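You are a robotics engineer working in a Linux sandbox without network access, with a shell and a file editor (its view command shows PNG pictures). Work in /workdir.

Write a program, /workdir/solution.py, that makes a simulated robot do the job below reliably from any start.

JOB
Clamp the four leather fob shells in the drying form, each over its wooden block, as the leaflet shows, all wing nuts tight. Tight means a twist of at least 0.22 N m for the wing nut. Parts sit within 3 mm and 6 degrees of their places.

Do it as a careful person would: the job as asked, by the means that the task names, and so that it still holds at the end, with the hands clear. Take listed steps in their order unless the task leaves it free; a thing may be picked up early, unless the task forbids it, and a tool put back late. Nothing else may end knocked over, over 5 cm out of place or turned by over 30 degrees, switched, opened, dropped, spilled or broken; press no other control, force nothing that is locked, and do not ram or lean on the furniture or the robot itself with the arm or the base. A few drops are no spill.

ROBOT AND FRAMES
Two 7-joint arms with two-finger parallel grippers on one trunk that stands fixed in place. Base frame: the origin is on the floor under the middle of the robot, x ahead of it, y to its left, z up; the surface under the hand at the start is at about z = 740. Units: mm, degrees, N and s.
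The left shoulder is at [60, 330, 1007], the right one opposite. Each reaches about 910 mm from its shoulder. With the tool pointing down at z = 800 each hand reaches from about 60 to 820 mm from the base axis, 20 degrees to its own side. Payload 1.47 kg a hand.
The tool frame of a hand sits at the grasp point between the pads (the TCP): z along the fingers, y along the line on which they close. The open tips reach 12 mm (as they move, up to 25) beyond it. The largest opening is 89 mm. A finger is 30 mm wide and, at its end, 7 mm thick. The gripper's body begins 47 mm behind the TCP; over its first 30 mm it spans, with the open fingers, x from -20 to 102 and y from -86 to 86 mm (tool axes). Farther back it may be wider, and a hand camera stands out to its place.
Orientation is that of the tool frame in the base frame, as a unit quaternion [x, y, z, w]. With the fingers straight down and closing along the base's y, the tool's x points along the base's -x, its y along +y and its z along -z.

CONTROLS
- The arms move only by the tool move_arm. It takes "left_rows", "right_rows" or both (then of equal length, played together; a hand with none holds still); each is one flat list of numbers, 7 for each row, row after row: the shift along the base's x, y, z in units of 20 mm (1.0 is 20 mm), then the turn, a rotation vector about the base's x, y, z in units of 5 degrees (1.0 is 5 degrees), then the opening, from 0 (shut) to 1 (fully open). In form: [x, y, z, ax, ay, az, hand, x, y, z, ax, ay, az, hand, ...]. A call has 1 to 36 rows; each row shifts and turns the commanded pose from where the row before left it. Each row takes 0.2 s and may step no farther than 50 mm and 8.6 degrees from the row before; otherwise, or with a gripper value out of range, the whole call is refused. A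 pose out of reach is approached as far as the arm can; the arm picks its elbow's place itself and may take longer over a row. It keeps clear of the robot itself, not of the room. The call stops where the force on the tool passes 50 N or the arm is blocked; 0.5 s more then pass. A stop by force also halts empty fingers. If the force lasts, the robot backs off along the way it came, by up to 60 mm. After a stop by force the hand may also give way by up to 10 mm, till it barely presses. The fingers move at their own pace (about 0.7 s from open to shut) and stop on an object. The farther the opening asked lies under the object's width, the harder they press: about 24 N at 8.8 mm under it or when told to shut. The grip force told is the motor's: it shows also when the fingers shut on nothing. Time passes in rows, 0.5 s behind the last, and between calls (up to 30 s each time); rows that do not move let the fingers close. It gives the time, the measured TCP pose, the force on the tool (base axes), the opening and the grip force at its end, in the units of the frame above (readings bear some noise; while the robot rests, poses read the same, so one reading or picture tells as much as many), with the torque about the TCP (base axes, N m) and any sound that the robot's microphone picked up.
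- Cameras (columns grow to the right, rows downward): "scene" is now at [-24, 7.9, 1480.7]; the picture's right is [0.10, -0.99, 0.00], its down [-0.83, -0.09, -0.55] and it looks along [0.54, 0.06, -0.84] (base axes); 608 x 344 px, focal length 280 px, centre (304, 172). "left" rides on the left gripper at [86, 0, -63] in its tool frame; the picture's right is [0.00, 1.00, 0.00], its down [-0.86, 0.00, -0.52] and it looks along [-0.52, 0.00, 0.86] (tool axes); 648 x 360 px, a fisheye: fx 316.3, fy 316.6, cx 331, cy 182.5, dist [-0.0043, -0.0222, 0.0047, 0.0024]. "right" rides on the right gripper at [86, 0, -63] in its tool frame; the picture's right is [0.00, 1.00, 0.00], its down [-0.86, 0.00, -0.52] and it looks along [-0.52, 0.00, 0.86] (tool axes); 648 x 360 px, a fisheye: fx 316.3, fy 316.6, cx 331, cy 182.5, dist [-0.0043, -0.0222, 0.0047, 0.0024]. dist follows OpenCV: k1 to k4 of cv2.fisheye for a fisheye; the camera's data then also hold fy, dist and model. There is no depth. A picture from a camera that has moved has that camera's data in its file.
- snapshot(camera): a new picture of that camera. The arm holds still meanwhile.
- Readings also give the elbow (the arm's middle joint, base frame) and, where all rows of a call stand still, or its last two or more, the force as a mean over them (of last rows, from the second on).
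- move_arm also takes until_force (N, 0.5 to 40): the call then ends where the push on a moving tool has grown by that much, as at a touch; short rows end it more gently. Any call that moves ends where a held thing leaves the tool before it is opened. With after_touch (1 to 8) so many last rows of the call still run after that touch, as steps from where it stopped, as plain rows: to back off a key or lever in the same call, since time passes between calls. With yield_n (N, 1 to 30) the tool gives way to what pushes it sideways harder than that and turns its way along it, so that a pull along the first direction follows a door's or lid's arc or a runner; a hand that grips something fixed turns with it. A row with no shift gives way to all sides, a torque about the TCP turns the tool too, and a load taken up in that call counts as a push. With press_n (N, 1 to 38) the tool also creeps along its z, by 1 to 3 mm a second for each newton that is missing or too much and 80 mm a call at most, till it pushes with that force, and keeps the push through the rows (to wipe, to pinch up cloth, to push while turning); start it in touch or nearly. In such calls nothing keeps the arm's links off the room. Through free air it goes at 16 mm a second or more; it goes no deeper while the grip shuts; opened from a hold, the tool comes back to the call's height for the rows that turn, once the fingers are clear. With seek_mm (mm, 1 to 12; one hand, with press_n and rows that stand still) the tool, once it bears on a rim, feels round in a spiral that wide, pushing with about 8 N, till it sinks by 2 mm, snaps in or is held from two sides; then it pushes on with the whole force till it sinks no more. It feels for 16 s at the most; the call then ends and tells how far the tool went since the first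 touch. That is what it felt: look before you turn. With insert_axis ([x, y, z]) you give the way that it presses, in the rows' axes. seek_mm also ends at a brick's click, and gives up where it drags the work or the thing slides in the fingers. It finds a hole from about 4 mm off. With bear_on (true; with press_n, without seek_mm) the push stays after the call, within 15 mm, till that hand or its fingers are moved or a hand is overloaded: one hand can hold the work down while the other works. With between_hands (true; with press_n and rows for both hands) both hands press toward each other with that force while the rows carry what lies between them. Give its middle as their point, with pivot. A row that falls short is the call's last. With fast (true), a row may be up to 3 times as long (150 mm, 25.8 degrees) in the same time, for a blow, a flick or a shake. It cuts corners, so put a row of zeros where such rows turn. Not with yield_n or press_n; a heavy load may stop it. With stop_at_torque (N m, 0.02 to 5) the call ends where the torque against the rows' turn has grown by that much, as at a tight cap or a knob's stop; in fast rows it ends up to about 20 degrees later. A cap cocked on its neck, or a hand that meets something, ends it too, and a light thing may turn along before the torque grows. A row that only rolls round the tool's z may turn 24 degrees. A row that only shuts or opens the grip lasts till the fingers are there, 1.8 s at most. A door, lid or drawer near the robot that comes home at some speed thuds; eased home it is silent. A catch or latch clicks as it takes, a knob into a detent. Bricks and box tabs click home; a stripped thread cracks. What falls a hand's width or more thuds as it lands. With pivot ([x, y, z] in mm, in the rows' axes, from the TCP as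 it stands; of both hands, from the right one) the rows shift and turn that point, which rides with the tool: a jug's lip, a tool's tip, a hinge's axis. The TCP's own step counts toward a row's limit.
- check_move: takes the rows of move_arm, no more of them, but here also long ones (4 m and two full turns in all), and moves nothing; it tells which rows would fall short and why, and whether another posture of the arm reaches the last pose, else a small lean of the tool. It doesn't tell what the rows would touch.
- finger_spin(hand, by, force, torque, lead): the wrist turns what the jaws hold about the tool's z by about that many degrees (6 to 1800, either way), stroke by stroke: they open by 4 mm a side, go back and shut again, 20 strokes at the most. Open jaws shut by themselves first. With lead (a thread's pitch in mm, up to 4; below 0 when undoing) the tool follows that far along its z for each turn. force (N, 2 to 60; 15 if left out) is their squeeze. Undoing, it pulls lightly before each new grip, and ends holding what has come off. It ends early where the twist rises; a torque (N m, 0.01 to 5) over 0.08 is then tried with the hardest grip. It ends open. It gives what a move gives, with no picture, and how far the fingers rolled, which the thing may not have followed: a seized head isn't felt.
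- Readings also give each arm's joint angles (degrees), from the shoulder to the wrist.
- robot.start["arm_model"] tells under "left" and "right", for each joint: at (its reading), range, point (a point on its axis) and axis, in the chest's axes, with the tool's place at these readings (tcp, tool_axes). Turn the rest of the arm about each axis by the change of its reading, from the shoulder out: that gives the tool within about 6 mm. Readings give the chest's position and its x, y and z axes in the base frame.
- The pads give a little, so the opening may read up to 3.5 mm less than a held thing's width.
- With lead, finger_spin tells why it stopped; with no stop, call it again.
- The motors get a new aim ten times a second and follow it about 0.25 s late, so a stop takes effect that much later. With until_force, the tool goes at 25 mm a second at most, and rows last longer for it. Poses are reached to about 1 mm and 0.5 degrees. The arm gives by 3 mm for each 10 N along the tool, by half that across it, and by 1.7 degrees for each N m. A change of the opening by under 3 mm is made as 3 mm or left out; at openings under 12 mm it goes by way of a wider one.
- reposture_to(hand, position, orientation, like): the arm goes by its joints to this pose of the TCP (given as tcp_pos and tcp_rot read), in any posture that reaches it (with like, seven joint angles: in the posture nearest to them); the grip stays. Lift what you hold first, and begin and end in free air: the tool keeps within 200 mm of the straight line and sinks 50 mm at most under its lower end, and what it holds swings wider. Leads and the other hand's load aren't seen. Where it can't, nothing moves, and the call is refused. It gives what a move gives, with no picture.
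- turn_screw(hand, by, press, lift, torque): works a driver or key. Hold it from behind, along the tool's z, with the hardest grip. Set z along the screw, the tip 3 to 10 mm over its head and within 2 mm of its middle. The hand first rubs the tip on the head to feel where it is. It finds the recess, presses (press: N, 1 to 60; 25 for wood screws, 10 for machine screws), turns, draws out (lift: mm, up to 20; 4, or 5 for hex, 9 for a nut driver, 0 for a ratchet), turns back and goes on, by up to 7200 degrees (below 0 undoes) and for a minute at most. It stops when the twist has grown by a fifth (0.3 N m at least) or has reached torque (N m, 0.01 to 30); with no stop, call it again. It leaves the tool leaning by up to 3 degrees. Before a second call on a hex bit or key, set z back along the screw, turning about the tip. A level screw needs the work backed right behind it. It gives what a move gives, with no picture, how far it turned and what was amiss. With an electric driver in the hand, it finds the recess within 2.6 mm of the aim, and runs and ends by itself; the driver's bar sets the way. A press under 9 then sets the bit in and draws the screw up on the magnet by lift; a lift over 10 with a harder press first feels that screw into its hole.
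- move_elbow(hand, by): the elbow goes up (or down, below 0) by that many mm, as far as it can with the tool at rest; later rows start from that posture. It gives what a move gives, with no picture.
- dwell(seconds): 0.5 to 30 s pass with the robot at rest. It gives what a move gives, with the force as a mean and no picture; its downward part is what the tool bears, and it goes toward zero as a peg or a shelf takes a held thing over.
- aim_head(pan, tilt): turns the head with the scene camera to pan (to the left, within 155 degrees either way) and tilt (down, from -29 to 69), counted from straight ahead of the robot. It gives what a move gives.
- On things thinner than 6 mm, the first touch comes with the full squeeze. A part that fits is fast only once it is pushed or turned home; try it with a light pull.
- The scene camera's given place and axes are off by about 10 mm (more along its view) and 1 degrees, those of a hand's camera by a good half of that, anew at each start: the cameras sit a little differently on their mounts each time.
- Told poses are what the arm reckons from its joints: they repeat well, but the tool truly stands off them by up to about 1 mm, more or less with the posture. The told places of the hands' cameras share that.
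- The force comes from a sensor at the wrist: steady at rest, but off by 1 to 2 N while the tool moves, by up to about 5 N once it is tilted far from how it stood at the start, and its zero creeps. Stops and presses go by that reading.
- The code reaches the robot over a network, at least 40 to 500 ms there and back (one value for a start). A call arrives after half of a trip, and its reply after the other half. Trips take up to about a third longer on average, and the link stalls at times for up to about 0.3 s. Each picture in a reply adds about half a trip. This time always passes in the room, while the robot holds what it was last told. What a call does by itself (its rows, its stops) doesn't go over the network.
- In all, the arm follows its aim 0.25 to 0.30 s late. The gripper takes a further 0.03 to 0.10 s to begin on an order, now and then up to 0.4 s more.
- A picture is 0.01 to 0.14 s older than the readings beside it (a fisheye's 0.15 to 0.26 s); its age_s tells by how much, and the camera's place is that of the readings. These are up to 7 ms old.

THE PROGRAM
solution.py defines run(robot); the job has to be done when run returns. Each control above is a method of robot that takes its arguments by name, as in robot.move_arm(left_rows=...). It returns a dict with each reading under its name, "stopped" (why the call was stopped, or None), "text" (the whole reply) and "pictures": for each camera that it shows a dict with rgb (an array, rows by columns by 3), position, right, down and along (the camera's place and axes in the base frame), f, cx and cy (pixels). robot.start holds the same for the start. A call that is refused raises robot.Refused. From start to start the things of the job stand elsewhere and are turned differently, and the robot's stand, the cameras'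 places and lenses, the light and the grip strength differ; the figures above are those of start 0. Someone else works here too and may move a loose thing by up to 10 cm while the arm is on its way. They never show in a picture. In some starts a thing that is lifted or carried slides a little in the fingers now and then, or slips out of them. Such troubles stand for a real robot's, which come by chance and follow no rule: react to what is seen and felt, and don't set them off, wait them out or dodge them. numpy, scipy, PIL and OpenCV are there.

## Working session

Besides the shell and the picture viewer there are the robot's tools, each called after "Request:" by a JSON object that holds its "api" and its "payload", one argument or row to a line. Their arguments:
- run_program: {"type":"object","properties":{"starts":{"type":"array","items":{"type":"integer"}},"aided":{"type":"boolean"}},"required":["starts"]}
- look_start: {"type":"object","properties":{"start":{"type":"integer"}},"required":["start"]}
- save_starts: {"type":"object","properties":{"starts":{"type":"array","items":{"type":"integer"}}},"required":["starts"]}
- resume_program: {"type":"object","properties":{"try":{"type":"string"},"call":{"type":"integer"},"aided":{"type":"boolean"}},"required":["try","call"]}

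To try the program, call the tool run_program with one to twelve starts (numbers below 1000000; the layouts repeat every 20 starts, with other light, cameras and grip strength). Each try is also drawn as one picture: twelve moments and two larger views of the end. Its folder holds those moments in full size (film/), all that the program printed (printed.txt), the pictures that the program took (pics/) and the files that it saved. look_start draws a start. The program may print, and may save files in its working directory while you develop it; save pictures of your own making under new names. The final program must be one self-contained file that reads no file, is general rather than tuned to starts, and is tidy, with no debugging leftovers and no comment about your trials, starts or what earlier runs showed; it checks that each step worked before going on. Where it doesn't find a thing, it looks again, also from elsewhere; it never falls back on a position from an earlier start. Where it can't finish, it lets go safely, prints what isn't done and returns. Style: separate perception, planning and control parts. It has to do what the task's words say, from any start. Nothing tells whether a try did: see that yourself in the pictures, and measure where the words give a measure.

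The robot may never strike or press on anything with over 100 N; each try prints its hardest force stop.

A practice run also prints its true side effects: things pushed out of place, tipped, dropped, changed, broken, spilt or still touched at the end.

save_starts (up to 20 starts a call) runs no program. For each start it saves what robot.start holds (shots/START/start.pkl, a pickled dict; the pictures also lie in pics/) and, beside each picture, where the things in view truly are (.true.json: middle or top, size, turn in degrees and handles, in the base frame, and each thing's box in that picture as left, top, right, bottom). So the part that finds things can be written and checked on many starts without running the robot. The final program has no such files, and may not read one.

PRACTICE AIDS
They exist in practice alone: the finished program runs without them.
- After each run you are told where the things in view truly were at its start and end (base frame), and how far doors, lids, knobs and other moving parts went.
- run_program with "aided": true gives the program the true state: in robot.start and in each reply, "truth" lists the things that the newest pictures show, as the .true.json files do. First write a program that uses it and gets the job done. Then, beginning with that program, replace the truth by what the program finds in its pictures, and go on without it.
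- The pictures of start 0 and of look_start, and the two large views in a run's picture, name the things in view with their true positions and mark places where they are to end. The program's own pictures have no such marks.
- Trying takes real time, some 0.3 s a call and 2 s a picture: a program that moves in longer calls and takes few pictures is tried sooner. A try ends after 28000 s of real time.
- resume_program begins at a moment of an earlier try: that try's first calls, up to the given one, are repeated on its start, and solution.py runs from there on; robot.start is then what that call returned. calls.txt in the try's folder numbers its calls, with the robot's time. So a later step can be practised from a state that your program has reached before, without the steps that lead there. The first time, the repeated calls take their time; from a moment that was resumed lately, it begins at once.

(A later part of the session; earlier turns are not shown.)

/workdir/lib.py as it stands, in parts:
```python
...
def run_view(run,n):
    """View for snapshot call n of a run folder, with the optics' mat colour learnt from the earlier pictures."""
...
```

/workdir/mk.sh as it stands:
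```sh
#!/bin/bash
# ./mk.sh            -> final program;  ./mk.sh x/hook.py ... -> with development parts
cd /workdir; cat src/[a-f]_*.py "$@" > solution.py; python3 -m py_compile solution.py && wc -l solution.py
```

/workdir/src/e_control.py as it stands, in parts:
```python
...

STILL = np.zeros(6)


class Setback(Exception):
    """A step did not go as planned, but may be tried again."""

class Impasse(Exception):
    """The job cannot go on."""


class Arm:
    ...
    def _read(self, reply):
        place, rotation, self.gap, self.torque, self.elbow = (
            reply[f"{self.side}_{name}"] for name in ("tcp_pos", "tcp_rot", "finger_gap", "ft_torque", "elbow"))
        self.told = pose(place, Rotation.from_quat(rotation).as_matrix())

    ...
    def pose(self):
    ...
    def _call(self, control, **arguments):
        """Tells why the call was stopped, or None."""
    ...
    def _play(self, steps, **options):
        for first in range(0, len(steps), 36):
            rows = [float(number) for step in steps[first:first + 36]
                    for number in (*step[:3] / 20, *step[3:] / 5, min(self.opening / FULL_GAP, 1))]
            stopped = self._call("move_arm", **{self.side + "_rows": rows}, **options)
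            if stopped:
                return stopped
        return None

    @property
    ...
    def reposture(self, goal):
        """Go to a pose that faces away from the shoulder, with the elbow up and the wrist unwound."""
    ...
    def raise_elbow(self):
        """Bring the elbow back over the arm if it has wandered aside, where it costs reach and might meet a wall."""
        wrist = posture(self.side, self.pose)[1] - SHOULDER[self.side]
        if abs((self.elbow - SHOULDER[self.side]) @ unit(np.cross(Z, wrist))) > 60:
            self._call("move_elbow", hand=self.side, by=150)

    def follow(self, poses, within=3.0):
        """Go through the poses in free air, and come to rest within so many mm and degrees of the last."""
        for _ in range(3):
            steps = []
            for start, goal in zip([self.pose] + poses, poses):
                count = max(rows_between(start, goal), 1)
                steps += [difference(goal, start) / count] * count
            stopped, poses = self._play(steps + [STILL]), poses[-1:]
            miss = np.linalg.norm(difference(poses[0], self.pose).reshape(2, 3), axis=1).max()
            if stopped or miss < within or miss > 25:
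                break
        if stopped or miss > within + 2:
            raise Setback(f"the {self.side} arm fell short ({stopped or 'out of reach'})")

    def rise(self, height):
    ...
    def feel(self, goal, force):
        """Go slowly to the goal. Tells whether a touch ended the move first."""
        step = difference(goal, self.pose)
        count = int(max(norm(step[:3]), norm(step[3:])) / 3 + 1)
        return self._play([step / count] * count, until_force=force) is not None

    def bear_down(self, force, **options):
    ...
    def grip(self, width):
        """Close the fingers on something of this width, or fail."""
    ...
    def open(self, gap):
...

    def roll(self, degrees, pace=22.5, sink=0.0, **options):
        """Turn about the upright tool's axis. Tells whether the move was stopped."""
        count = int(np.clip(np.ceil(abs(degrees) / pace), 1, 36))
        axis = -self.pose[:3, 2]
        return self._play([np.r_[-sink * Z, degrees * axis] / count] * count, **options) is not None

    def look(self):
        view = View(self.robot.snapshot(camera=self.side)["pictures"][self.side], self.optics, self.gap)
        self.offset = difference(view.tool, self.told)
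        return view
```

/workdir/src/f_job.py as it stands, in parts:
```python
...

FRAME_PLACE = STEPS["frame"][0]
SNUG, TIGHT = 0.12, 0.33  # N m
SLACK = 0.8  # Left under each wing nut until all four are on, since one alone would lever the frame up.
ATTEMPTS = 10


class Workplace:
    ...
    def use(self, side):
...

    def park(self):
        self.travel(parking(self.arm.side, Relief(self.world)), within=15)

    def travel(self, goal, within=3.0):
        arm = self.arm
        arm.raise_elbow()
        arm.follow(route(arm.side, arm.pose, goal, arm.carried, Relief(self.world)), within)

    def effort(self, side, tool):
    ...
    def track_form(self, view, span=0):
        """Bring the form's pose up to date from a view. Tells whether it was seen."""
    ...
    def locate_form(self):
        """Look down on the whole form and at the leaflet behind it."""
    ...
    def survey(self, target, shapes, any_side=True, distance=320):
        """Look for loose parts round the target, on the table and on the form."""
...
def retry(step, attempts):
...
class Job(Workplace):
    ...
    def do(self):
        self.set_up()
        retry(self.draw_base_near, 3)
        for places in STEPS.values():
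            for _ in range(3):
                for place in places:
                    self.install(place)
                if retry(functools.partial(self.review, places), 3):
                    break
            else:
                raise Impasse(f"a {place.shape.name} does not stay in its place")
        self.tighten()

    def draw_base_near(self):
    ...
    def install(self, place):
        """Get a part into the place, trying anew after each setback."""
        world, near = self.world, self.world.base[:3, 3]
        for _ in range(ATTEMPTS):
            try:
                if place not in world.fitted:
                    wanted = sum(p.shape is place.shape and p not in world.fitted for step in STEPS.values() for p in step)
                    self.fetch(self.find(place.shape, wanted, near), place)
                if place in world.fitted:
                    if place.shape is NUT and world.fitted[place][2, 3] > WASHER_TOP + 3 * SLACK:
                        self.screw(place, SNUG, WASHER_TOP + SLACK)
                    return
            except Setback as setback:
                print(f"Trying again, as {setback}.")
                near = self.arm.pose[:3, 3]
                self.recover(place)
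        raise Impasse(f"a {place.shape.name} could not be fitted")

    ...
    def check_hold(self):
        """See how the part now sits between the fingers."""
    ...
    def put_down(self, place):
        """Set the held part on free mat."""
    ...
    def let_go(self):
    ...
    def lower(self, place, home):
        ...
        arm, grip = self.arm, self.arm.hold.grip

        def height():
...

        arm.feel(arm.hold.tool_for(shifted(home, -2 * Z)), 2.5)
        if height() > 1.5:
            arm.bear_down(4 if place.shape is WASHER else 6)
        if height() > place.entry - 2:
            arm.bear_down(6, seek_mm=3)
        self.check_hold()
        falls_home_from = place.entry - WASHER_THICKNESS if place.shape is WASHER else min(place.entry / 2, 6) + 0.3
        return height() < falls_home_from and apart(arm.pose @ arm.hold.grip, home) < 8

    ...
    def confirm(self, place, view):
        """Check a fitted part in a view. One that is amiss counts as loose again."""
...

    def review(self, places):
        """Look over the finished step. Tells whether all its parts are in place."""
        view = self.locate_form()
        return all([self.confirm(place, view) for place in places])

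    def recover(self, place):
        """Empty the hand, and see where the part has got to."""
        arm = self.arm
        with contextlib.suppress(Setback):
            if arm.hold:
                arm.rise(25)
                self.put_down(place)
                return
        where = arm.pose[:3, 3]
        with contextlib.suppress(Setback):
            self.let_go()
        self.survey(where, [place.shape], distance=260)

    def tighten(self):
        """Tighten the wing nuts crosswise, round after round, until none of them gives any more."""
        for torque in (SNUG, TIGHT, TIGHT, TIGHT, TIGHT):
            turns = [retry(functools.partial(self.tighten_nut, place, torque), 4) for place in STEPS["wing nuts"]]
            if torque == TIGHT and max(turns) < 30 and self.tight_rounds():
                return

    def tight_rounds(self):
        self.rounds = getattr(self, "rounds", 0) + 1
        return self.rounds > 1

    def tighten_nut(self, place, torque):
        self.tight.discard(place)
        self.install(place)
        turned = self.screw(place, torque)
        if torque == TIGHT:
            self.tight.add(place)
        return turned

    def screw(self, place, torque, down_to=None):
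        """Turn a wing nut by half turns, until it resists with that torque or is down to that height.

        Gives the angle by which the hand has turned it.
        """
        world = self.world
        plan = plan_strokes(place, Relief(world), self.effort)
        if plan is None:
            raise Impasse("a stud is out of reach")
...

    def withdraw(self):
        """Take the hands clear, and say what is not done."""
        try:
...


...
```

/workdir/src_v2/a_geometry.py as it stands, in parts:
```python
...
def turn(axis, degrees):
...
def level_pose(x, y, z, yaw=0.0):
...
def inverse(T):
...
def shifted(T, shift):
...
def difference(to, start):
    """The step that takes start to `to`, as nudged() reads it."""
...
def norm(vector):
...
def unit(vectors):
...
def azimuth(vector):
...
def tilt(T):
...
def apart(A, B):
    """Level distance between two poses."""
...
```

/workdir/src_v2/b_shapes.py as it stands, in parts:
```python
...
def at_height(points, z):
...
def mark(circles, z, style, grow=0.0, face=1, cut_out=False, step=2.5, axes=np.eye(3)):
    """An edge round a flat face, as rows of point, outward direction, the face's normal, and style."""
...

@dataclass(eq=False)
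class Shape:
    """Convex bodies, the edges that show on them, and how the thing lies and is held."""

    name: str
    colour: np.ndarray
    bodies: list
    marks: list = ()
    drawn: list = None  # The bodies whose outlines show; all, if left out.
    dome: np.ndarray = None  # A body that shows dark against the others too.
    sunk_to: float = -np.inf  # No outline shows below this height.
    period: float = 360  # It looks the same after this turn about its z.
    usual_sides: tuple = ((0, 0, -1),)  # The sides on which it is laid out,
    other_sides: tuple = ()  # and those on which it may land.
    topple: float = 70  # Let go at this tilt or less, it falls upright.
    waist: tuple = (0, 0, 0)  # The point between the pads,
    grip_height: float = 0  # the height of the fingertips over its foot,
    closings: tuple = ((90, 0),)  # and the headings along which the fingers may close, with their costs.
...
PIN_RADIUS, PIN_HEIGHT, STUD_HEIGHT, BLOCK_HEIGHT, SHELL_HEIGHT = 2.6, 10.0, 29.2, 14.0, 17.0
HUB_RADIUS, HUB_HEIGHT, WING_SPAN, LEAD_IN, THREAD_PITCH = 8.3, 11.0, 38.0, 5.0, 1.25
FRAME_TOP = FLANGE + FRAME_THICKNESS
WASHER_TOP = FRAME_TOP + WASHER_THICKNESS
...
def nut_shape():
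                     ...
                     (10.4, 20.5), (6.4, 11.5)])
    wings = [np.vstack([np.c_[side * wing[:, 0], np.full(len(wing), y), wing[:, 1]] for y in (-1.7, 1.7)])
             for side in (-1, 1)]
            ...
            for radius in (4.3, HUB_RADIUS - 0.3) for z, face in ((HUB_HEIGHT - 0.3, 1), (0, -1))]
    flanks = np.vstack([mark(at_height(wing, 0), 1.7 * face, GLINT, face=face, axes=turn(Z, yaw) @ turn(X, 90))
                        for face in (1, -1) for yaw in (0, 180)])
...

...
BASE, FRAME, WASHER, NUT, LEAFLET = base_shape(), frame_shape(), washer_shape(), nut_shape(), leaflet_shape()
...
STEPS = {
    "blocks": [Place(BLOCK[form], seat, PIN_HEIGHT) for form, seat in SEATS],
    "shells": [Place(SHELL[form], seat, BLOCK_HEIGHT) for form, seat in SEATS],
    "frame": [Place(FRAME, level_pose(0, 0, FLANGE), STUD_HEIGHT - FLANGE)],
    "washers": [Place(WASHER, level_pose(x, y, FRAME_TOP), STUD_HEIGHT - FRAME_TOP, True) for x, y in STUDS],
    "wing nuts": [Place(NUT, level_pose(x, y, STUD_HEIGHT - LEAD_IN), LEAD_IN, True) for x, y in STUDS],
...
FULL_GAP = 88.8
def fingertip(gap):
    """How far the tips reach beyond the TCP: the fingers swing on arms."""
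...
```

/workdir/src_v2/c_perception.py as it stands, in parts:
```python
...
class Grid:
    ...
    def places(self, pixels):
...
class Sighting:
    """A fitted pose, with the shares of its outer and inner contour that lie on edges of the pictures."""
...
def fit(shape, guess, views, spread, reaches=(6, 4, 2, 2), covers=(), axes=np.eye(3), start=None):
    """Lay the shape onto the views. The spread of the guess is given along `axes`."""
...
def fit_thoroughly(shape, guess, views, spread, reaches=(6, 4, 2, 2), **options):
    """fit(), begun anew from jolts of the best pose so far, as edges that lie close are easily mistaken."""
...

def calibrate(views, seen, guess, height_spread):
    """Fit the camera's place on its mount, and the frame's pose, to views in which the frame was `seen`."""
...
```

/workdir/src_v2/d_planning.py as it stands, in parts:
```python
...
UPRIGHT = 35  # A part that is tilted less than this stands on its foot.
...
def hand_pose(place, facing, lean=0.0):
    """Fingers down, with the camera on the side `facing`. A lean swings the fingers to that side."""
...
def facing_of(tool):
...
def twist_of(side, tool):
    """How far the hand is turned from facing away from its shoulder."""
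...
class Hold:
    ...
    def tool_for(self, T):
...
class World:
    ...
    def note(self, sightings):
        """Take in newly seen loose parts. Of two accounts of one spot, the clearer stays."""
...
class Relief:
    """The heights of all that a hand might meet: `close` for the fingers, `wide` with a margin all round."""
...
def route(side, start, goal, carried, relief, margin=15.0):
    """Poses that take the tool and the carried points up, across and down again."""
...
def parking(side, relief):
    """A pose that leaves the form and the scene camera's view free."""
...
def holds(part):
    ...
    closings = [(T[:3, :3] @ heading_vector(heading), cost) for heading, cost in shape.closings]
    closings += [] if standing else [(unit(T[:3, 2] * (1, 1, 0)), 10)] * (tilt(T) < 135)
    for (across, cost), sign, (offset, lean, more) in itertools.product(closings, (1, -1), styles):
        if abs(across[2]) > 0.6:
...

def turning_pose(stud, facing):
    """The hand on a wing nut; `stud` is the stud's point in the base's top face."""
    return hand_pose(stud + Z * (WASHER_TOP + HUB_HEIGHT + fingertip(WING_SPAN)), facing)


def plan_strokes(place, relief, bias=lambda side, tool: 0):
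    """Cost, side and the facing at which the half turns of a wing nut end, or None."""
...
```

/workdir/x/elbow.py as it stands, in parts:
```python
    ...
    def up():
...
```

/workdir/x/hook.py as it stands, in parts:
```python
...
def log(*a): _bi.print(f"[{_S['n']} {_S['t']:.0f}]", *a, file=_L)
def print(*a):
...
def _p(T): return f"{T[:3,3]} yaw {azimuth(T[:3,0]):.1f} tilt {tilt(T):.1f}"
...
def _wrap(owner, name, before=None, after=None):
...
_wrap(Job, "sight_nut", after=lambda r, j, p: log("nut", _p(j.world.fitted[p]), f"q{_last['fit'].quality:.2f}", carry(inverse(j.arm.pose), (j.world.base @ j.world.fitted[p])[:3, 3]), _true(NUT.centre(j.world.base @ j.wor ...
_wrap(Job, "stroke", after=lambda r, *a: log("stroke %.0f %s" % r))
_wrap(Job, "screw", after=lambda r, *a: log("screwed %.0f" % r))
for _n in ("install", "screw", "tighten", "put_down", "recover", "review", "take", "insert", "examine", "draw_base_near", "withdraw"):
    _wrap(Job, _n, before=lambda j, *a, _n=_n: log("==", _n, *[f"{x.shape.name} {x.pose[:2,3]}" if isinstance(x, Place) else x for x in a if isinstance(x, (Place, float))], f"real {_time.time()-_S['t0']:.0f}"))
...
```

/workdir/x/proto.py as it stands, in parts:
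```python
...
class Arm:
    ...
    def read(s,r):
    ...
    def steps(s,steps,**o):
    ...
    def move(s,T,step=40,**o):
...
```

```bash
cd /workdir; python3 - <<'E'
def sub(f, a, b):
    s=open(f).read(); assert s.count(a)==1, (f, a[:60], s.count(a)); open(f,'w').write(s.replace(a,b))
c='src/e_control.py'; j='src/f_job.py'; p='src/d_planning.py'; q='src/c_perception.py'
sub(c,'''class Impasse(Exception):''','''class Shortfall(Setback):
    """An arm could not follow its way in the posture that it had."""


class Impasse(Exception):''')
sub(c,'''        place, rotation, self.gap, self.torque, self.elbow = (
            reply[f"{self.side}_{name}"] for name in ("tcp_pos", "tcp_rot", "finger_gap", "ft_torque", "elbow"))
''','''        names = ("tcp_pos", "tcp_rot", "finger_gap", "ft_torque", "elbow", "joint angles")
        place, rotation, self.gap, self.torque, self.elbow, self.joints = (reply[f"{self.side}_{n}"] for n in names)
''')
sub(c,'''        for first in range(0, len(steps), 36):
            rows = [float(number) for step in steps[first:first + 36]
                    for number in (*step[:3] / 20, *step[3:] / 5, min(self.opening / FULL_GAP, 1))]
            stopped = self._call("move_arm", **{self.side + "_rows": rows}, **options)
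            if stopped:
                return stopped
        return None
''','''        opening = min(self.opening / FULL_GAP, 1)
        rows = [float(number) for step in steps for number in (*step[:3] / 20, *step[3:] / 5, opening)]
        return self._call("move_arm", **{self.side + "_rows": rows}, **options)
''')
sub(c,'''@ unit(np.cross(Z, wrist))) > 60:''','''@ unit(np.cross(Z, wrist))) > 55:''')
sub(c,'''            stopped, poses = self._play(steps + [STILL]), poses[-1:]
            miss = np.linalg.norm(difference(poses[0], self.pose).reshape(2, 3), axis=1).max()
            if stopped or miss < within or miss > 25:
                break
        if stopped or miss > within + 2:
            raise Setback(f"the {self.side} arm fell short ({stopped or 'out of reach'})")
''','''            for leg in np.array_split(steps + [STILL], len(steps) // 14 + 1):
                stopped = self._play(leg)
                if len(leg) > 5:
                    self.raise_elbow()
                if stopped:
                    raise (Shortfall if "blocked" in stopped else Setback)(f"the {self.side} arm was {stopped}")
            poses = poses[-1:]
            miss = np.linalg.norm(difference(poses[0], self.pose).reshape(2, 3), axis=1).max()
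            if miss < within or miss > 25:
                break
        if miss > within + 2:
            raise Shortfall(f"the {self.side} arm fell short")
''')
sub(c,'''        count = int(max(norm(step[:3]), norm(step[3:])) / 3 + 1)''','''        count = min(int(max(norm(step[:3]), norm(step[3:])) / 3 + 1), 36)''')
sub(c,'''    def roll(self, degrees, pace=22.5, sink=0.0, **options):''','''    def roll(self, degrees, pace=FASTEST_ROLL, sink=0.0, **options):''')
sub(c,'''STILL = np.zeros(6)
''','''STILL = np.zeros(6)
FASTEST_ROLL = 22.5  # Degrees a row.
''')
sub(c,'''    def look(self):''','''    def strain(self, degrees):
        """Turn a little against what is held, and rest. Gives the torque about the upright axis."""
        self._play([np.r_[0, 0, 0, -degrees * self.pose[:3, 2]], STILL, STILL])
        return self.torque[2]

    def look(self):''')

sub(j,'''    def park(self):
        self.travel(parking(self.arm.side, Relief(self.world)), within=15)

    def travel(self, goal, within=3.0):
        arm = self.arm
        arm.raise_elbow()
        arm.follow(route(arm.side, arm.pose, goal, arm.carried, Relief(self.world)), within)
''','''    def move(self, goal, within):
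        arm = self.arm
        arm.follow(route(arm.side, arm.pose, goal, arm.carried, Relief(self.world)), within)

    def park(self):
        """Take the arm out of the way, and untwist its shoulder if need be."""
        goal = parking(self.arm.side, Relief(self.world))
        retry(lambda: self.move(goal, 15), 3)
        if abs(self.arm.joints[2]) > 45:
            self.arm.reposture(goal)

    def travel(self, goal, within=3.0):
        try:
            self.move(goal, within)
        except Shortfall:
            self.park()
            self.move(goal, within)
''')
sub(j,'''FRAME_PLACE = STEPS["frame"][0]
SNUG, TIGHT = 0.12, 0.33  # N m
SLACK = 0.8  # Left under each wing nut until all four are on, since one alone would lever the frame up.
ATTEMPTS = 10
''','''FRAME_PLACE, NUT_PLACES = STEPS["frame"][0], STEPS["wing nuts"]
SNUG, TIGHT = 0.12, 0.33  # N m. Each nut is taken well past the 0.22 asked for, as its neighbours relieve it.
STIFFNESS = 0.011  # N m that a seated wing nut gains in a degree, at most.
SLACK = 0.8  # Left under each wing nut until all four are on, since one alone would lever the frame up.
THREADED = STUD_HEIGHT - LEAD_IN - 2.5  # A wing nut lower than this cannot come off its stud.
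ATTEMPTS = 16
''')
sub(j,'''        for places in STEPS.values():
            for _ in range(3):
                for place in places:
                    self.install(place)
                if retry(functools.partial(self.review, places), 3):
                    break
            else:
                raise Impasse(f"a {place.shape.name} does not stay in its place")
        self.tighten()
''','''        for step in ("blocks", "shells", "frame", "washers"):
            self.complete(STEPS[step])
        for place in NUT_PLACES:
            self.install(place)
        self.tighten()

    def complete(self, places):
        """Fill the places, and look them over."""
        for _ in range(3):
            for place in places:
                self.install(place)
            view = retry(self.locate_form, 3)
            if all([self.confirm(place, view) for place in places]):
                return
        raise Impasse(f"a {places[0].shape.name} does not stay in its place")
''')
sub(j,'''    def review(self, places):
        """Look over the finished step. Tells whether all its parts are in place."""
        view = self.locate_form()
        return all([self.confirm(place, view) for place in places])

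''','')
sub(j,'''                        self.screw(place, SNUG, WASHER_TOP + SLACK)''','''                        self.screw(place, WASHER_TOP + SLACK)''')
sub(j,'''        arm.feel(arm.hold.tool_for(shifted(home, -2 * Z)), 2.5)
        if height() > 1.5:
            arm.bear_down(4 if place.shape is WASHER else 6)
        if height() > place.entry - 2:
            arm.bear_down(6, seek_mm=3)
        self.check_hold()
''','''        for _ in range(3):
            arm.feel(shifted(arm.pose, -Z * (height() + 2)), 2.5)
            touched_at = height()
            if touched_at > 1.5:
                arm.bear_down(4 if place.shape is WASHER else 6)
            if height() > place.entry - 2:
                arm.bear_down(6, seek_mm=3)
            if height() < 3 or height() > touched_at - 2:
                break
        self.check_hold()
''')
s=open(j).read()
a=s.index('    def recover(self, place):'); b=s.index('    def withdraw(self):')
s=s[:a]+'''    def recover(self, place):
        """Empty the hand, and see where the form and the part have got to."""
        arm, world = self.arm, self.world
        for _ in range(2):
            with contextlib.suppress(Setback):
                if arm.hold:
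                    arm.rise(25)
                    self.put_down(place)
                    return
        where = arm.pose
        with contextlib.suppress(Setback):
            self.let_go()
            if apart(where, world.base) < 200:
                self.locate_form()
        if place not in world.fitted:
            self.survey(where[:3, 3], [place.shape], distance=260)

    def tighten(self):
        """Tighten the wing nuts crosswise, round after round, until none of them gives any more."""
        for place in NUT_PLACES:
            self.persist(self.screw, place)
        for _ in range(6):
            if max([self.persist(self.wring, place) for place in NUT_PLACES]) < 16:
                return
        raise Impasse("the wing nuts keep giving")

    def persist(self, step, place):
        for _ in range(4):
            try:
                return step(place)
            except Setback as setback:
                print(f"Trying again, as {setback}.")
                self.recover(place)
        raise Impasse("a wing nut could not be tightened")

    @contextlib.contextmanager
    def fingers_round_nut(self, place, grip):
        """Lower the open fingers round a wing nut, and lift them afterwards. Gives the facing at which turns end."""
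        plan = plan_strokes(place, Relief(self.world), self.effort)
        if plan is None:
            raise Impasse("a stud is out of reach")
        _, side, last = plan
        arm, tool = self.use(side), self.nut_grasp(place, grip, last)
        arm.opening = WING_SPAN + 14
        self.travel(shifted(tool, 14 * Z))
        try:
            if arm.feel(tool, 5):
                raise Setback("something is under the fingers")
            yield last
        finally:
            self.let_go()

    def nut_grasp(self, place, grip, last):
        """The hand on the wings, with up to half a turn to go till it faces `last`."""
        nut = self.world.base @ self.world.fitted[place]
        facing = last + 15 + (azimuth(nut[:3, 0]) + grip.facing - last - 15) % 180
        return turning_pose(np.r_[nut[:2, 3], self.world.base[2, 3]], facing, grip)

    def grip_nut(self, place, grip, last):
        """Close the fingers on the wings. Gives the angle that the hand has left to turn."""
        arm, tool = self.arm, self.nut_grasp(place, grip, last)
        arm.roll(twist_of(arm.side, tool) - twist_of(arm.side, arm.pose))
        arm.follow([tool])
        arm.grip(grip.width)
        return (facing_of(arm.pose) - last - 10) % 360 + 10

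    def screw(self, place, down_to=None):
        """Turn a wing nut by its wings' tips, half a turn at a time, until it is snug or down to that height."""
        world, snug = self.world, False
        with self.fingers_round_nut(place, BY_TIPS) as last:
            for stroke in range(18):
                if stroke % 3 == 0 or snug:
                    self.sight_nut(place)
                height = world.fitted[place][2, 3]
                to_go = (height - down_to) / THREAD_PITCH * 360 if down_to else 360
                if to_go < 40 or (snug and height < WASHER_TOP + 2.5):
                    return
                angle = min(self.grip_nut(place, BY_TIPS, last), to_go)
                start = facing_of(self.arm.pose)
                snug = self.arm.roll(-angle, FASTEST_ROLL if down_to else 9, THREAD_PITCH * angle / 360,
                                     stop_at_torque=SNUG)
                turned = (start - facing_of(self.arm.pose) + 10) % 360 - 10
                world.fitted[place] = world.fitted[place] @ level_pose(0, 0, -THREAD_PITCH * turned / 360, -turned)
                self.arm.open(WING_SPAN + 14)
            raise Setback("a wing nut does not run down its thread")

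    def wring(self, place):
        """Turn a wing nut by its wings' flats, in small steps, until it withstands the full twist. Gives the angle."""
        world, turned, step = self.world, 0.0, 5.0
        self.tight.discard(place)
        with self.fingers_round_nut(place, BY_FLATS) as last:
            arm = self.arm
            if not self.track_form(arm.look()):
                raise Setback("the form is not where it was")
            idle_torque = arm.torque[2]
            while turned < 500:
                left = self.grip_nut(place, BY_FLATS, last)
                while left > 0:
                    twist = arm.strain(-step) - idle_torque
                    left, turned = left - step, turned + step
                    yaw = facing_of(arm.pose) - azimuth(world.base[:3, 0])
                    world.fitted[place] = level_pose(*world.fitted[place][:3, 3], yaw)
                    if twist >= TIGHT:
                        self.tight.add(place)
                        return turned
                    step = float(np.clip((TIGHT - twist) / STIFFNESS, 3, 20))
                arm.open(WING_SPAN + 14)
            raise Setback("a wing nut does not get tight")

    def sight_nut(self, place):
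        """See how far the nut between the open fingers has come."""
        world, view = self.world, self.arm.look()
        if not self.track_form(view):
            raise Setback("the form is not where it was")
        guess = world.base @ world.fitted[place]
        seen = fit_on_stud(guess, view)
        local = inverse(world.base) @ seen.pose
        if seen.quality > 0.5 and apart(local, place.pose) < 4:
            world.fitted[place] = level_pose(*local[:3, 3], azimuth(local[:3, 0]))
        elif world.fitted[place][2, 3] > THREADED:
            del world.fitted[place]
            world.note([Sighting(NUT, guess, 1.0, 1.0, 1.0)])
            raise Setback("a wing nut is not seen on its stud")

'''+s[b:]
open(j,'w').write(s)

sub(q,'''def calibrate(views, seen, guess, height_spread):''','''def fit_on_stud(guess, view):
    """A wing nut on its stud, however far it may have turned from the guess."""
    spread, reaches = (1.5, 1.5, 2, 0.3, 0.3, 10), (10, 6, 4, 2, 2)
    best = fit_thoroughly(NUT, guess, [view], spread, reaches)
    if best.quality < 0.62:
        others = [fit(NUT, guess @ level_pose(0, 0, 0, yaw), [view], spread, reaches) for yaw in range(30, 151, 20)]
        best = max([best] + others, key=lambda s: s.quality + 0.05 * (s is best))
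    return best


def calibrate(views, seen, guess, height_spread):''')

sub(p,'''    closings += [] if standing else [(unit(T[:3, 2] * (1, 1, 0)), 10)] * (tilt(T) < 135)
''','''    if shape is NUT and not standing:
        closings = [(unit(T[:3, 0] * (1, 1, 0)), 0)]
    elif UPRIGHT <= tilt(T) < 135:
        closings.append((unit(T[:3, 2] * (1, 1, 0)), 10))
''')
sub(p,'''def turning_pose(stud, facing):
    """The hand on a wing nut; `stud` is the stud's point in the base's top face."""
    return hand_pose(stud + Z * (WASHER_TOP + HUB_HEIGHT + fingertip(WING_SPAN)), facing)
''','''@dataclass
class NutGrip:
    """A way to hold a wing nut on its stud."""

    facing: float  # Of the hand, from the line of the wings.
    width: float
    height: float  # Of the fingertips over the base.


BY_TIPS = NutGrip(90, WING_SPAN, WASHER_TOP + HUB_HEIGHT)
BY_FLATS = NutGrip(0, WING_THICKNESS + 1, STUD_HEIGHT + 2)


def turning_pose(stud, facing, grip=BY_TIPS):
    """The hand on a wing nut; `stud` is the stud's point in the base's top face."""
    return hand_pose(stud + Z * (grip.height + fingertip(grip.width)), facing)
''')
sub('src/b_shapes.py','''HUB_RADIUS, HUB_HEIGHT, WING_SPAN, LEAD_IN, THREAD_PITCH = 8.3, 11.0, 38.0, 5.0, 1.25''','''HUB_RADIUS, HUB_HEIGHT, WING_SPAN, WING_THICKNESS, LEAD_IN, THREAD_PITCH = 8.3, 11.0, 38.0, 3.4, 5.0, 1.25''')
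sub('src/b_shapes.py','''    wings = [np.vstack([np.c_[side * wing[:, 0], np.full(len(wing), y), wing[:, 1]] for y in (-1.7, 1.7)])''','''    half = WING_THICKNESS / 2
    wings = [np.vstack([np.c_[side * wing[:, 0], np.full(len(wing), y), wing[:, 1]] for y in (-half, half)])''')
sub('src/b_shapes.py','''mark(at_height(wing, 0), 1.7 * face,''','''mark(at_height(wing, 0), half * face,''')

h='x/hook.py'
sub(h,'''_wrap(Job, "stroke", after=lambda r, *a: log("stroke %.0f %s" % r))
_wrap(Job, "screw", after=lambda r, *a: log("screwed %.0f" % r))
''','''_wrap(Job, "wring", after=lambda r, j, p: log("wrung %.0f" % r, _p(j.world.fitted[p])))
_wrap(Arm, "strain", after=lambda r, a, d: log("strain %.1f -> %.2f gap %.1f" % (d, r, a.gap)))
_wrap(_G, "fit_on_stud", after=lambda r, *a: _last.__setitem__("fit", r))
''')
sub(h,'''"review", "take"''','''"wring", "complete", "take"''')
E
./mk.sh x/hook.py; python3 - <<'E'
exec(open('/workdir/lib.py').read())
# the multi-start sighting on pictures where the nut was turned from the guess
for run,n in (('013_start106',728),('013_start106',736),('013_start106',744),('013_start104',736)):
    import os
    if not os.path.exists(f'/workdir/runs/{run}/look{n}.pk'): print(run,n,'no look'); continue
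    v=run_view(run,n); base=v.meta['base']
    g=base@level_pose(108,44.5,16.8,63); t=time.time(); s=fit_on_stud(g,v); L=inverse(base)@s.pose
    print(run,n,L[:3,3],azimuth(L[:3,0])%180,s.quality,time.time()-t)
E
grep "\] nut " runs/013_start106/log.txt | tail -4
```

```text
2098 solution.py
013_start106 728 no look
013_start106 736 no look
013_start106 744 no look
013_start104 736 [108.57  44.66  17.67] 137.37248235710274 0.6683891812757295 0.22120094299316406
[714 1196] nut [108.7  45.   17.1] yaw 118.7 tilt 0.0 q0.82 [ 0.4  0.8 35.1]  TRUE brass washer [561.0, -43.0, 770.0] yaw 110.0 tilt 0
[727 1217] nut [108.5  45.3  17.4] yaw 62.8 tilt 0.0 q0.50 [ 0.7  0.3 35.3]  TRUE brass washer [561.0, -43.0, 771.0] yaw 110.0 tilt 0
[735 1226] nut [108.7  45.3  17.2] yaw 52.5 tilt 0.0 q0.53 [-0.3  0.1 34.4]  TRUE brass washer [561.0, -43.0, 771.0] yaw 110.0 tilt 0
[743 1236] nut [108.6  45.2  17.3] yaw 61.7 tilt 0.0 q0.52 [-0.2  0.4 34.9]  TRUE brass washer [561.0, -43.0, 771.0] yaw 110.0 tilt 0
```

```bash
cd /workdir/runs; for s in 100 101 105 110 111; do stat -c '%y %n' 013_start$s/log.txt 013_start$s/solution.py 013_start$s/look6.pk 2>/dev/null; done; nproc
```

```text
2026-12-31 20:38:21.087172659 +0000 013_start100/log.txt
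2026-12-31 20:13:42.741199401 +0000 013_start100/solution.py
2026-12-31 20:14:06.084806856 +0000 013_start100/look6.pk
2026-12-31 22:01:16.887410533 +0000 013_start101/log.txt
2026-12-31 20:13:42.635435743 +0000 013_start101/solution.py
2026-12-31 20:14:05.862068594 +0000 013_start101/look6.pk
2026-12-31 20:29:15.118006419 +0000 013_start105/log.txt
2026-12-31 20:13:16.685999206 +0000 013_start105/solution.py
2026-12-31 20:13:34.736633223 +0000 013_start105/look6.pk
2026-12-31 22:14:59.328895585 +0000 013_start110/log.txt
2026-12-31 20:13:16.683945793 +0000 013_start110/solution.py
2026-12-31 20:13:37.266918614 +0000 013_start110/look6.pk
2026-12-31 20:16:42.047110556 +0000 013_start111/log.txt
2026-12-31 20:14:10.241296889 +0000 013_start111/solution.py
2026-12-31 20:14:34.691822653 +0000 013_start111/look6.pk
2
```

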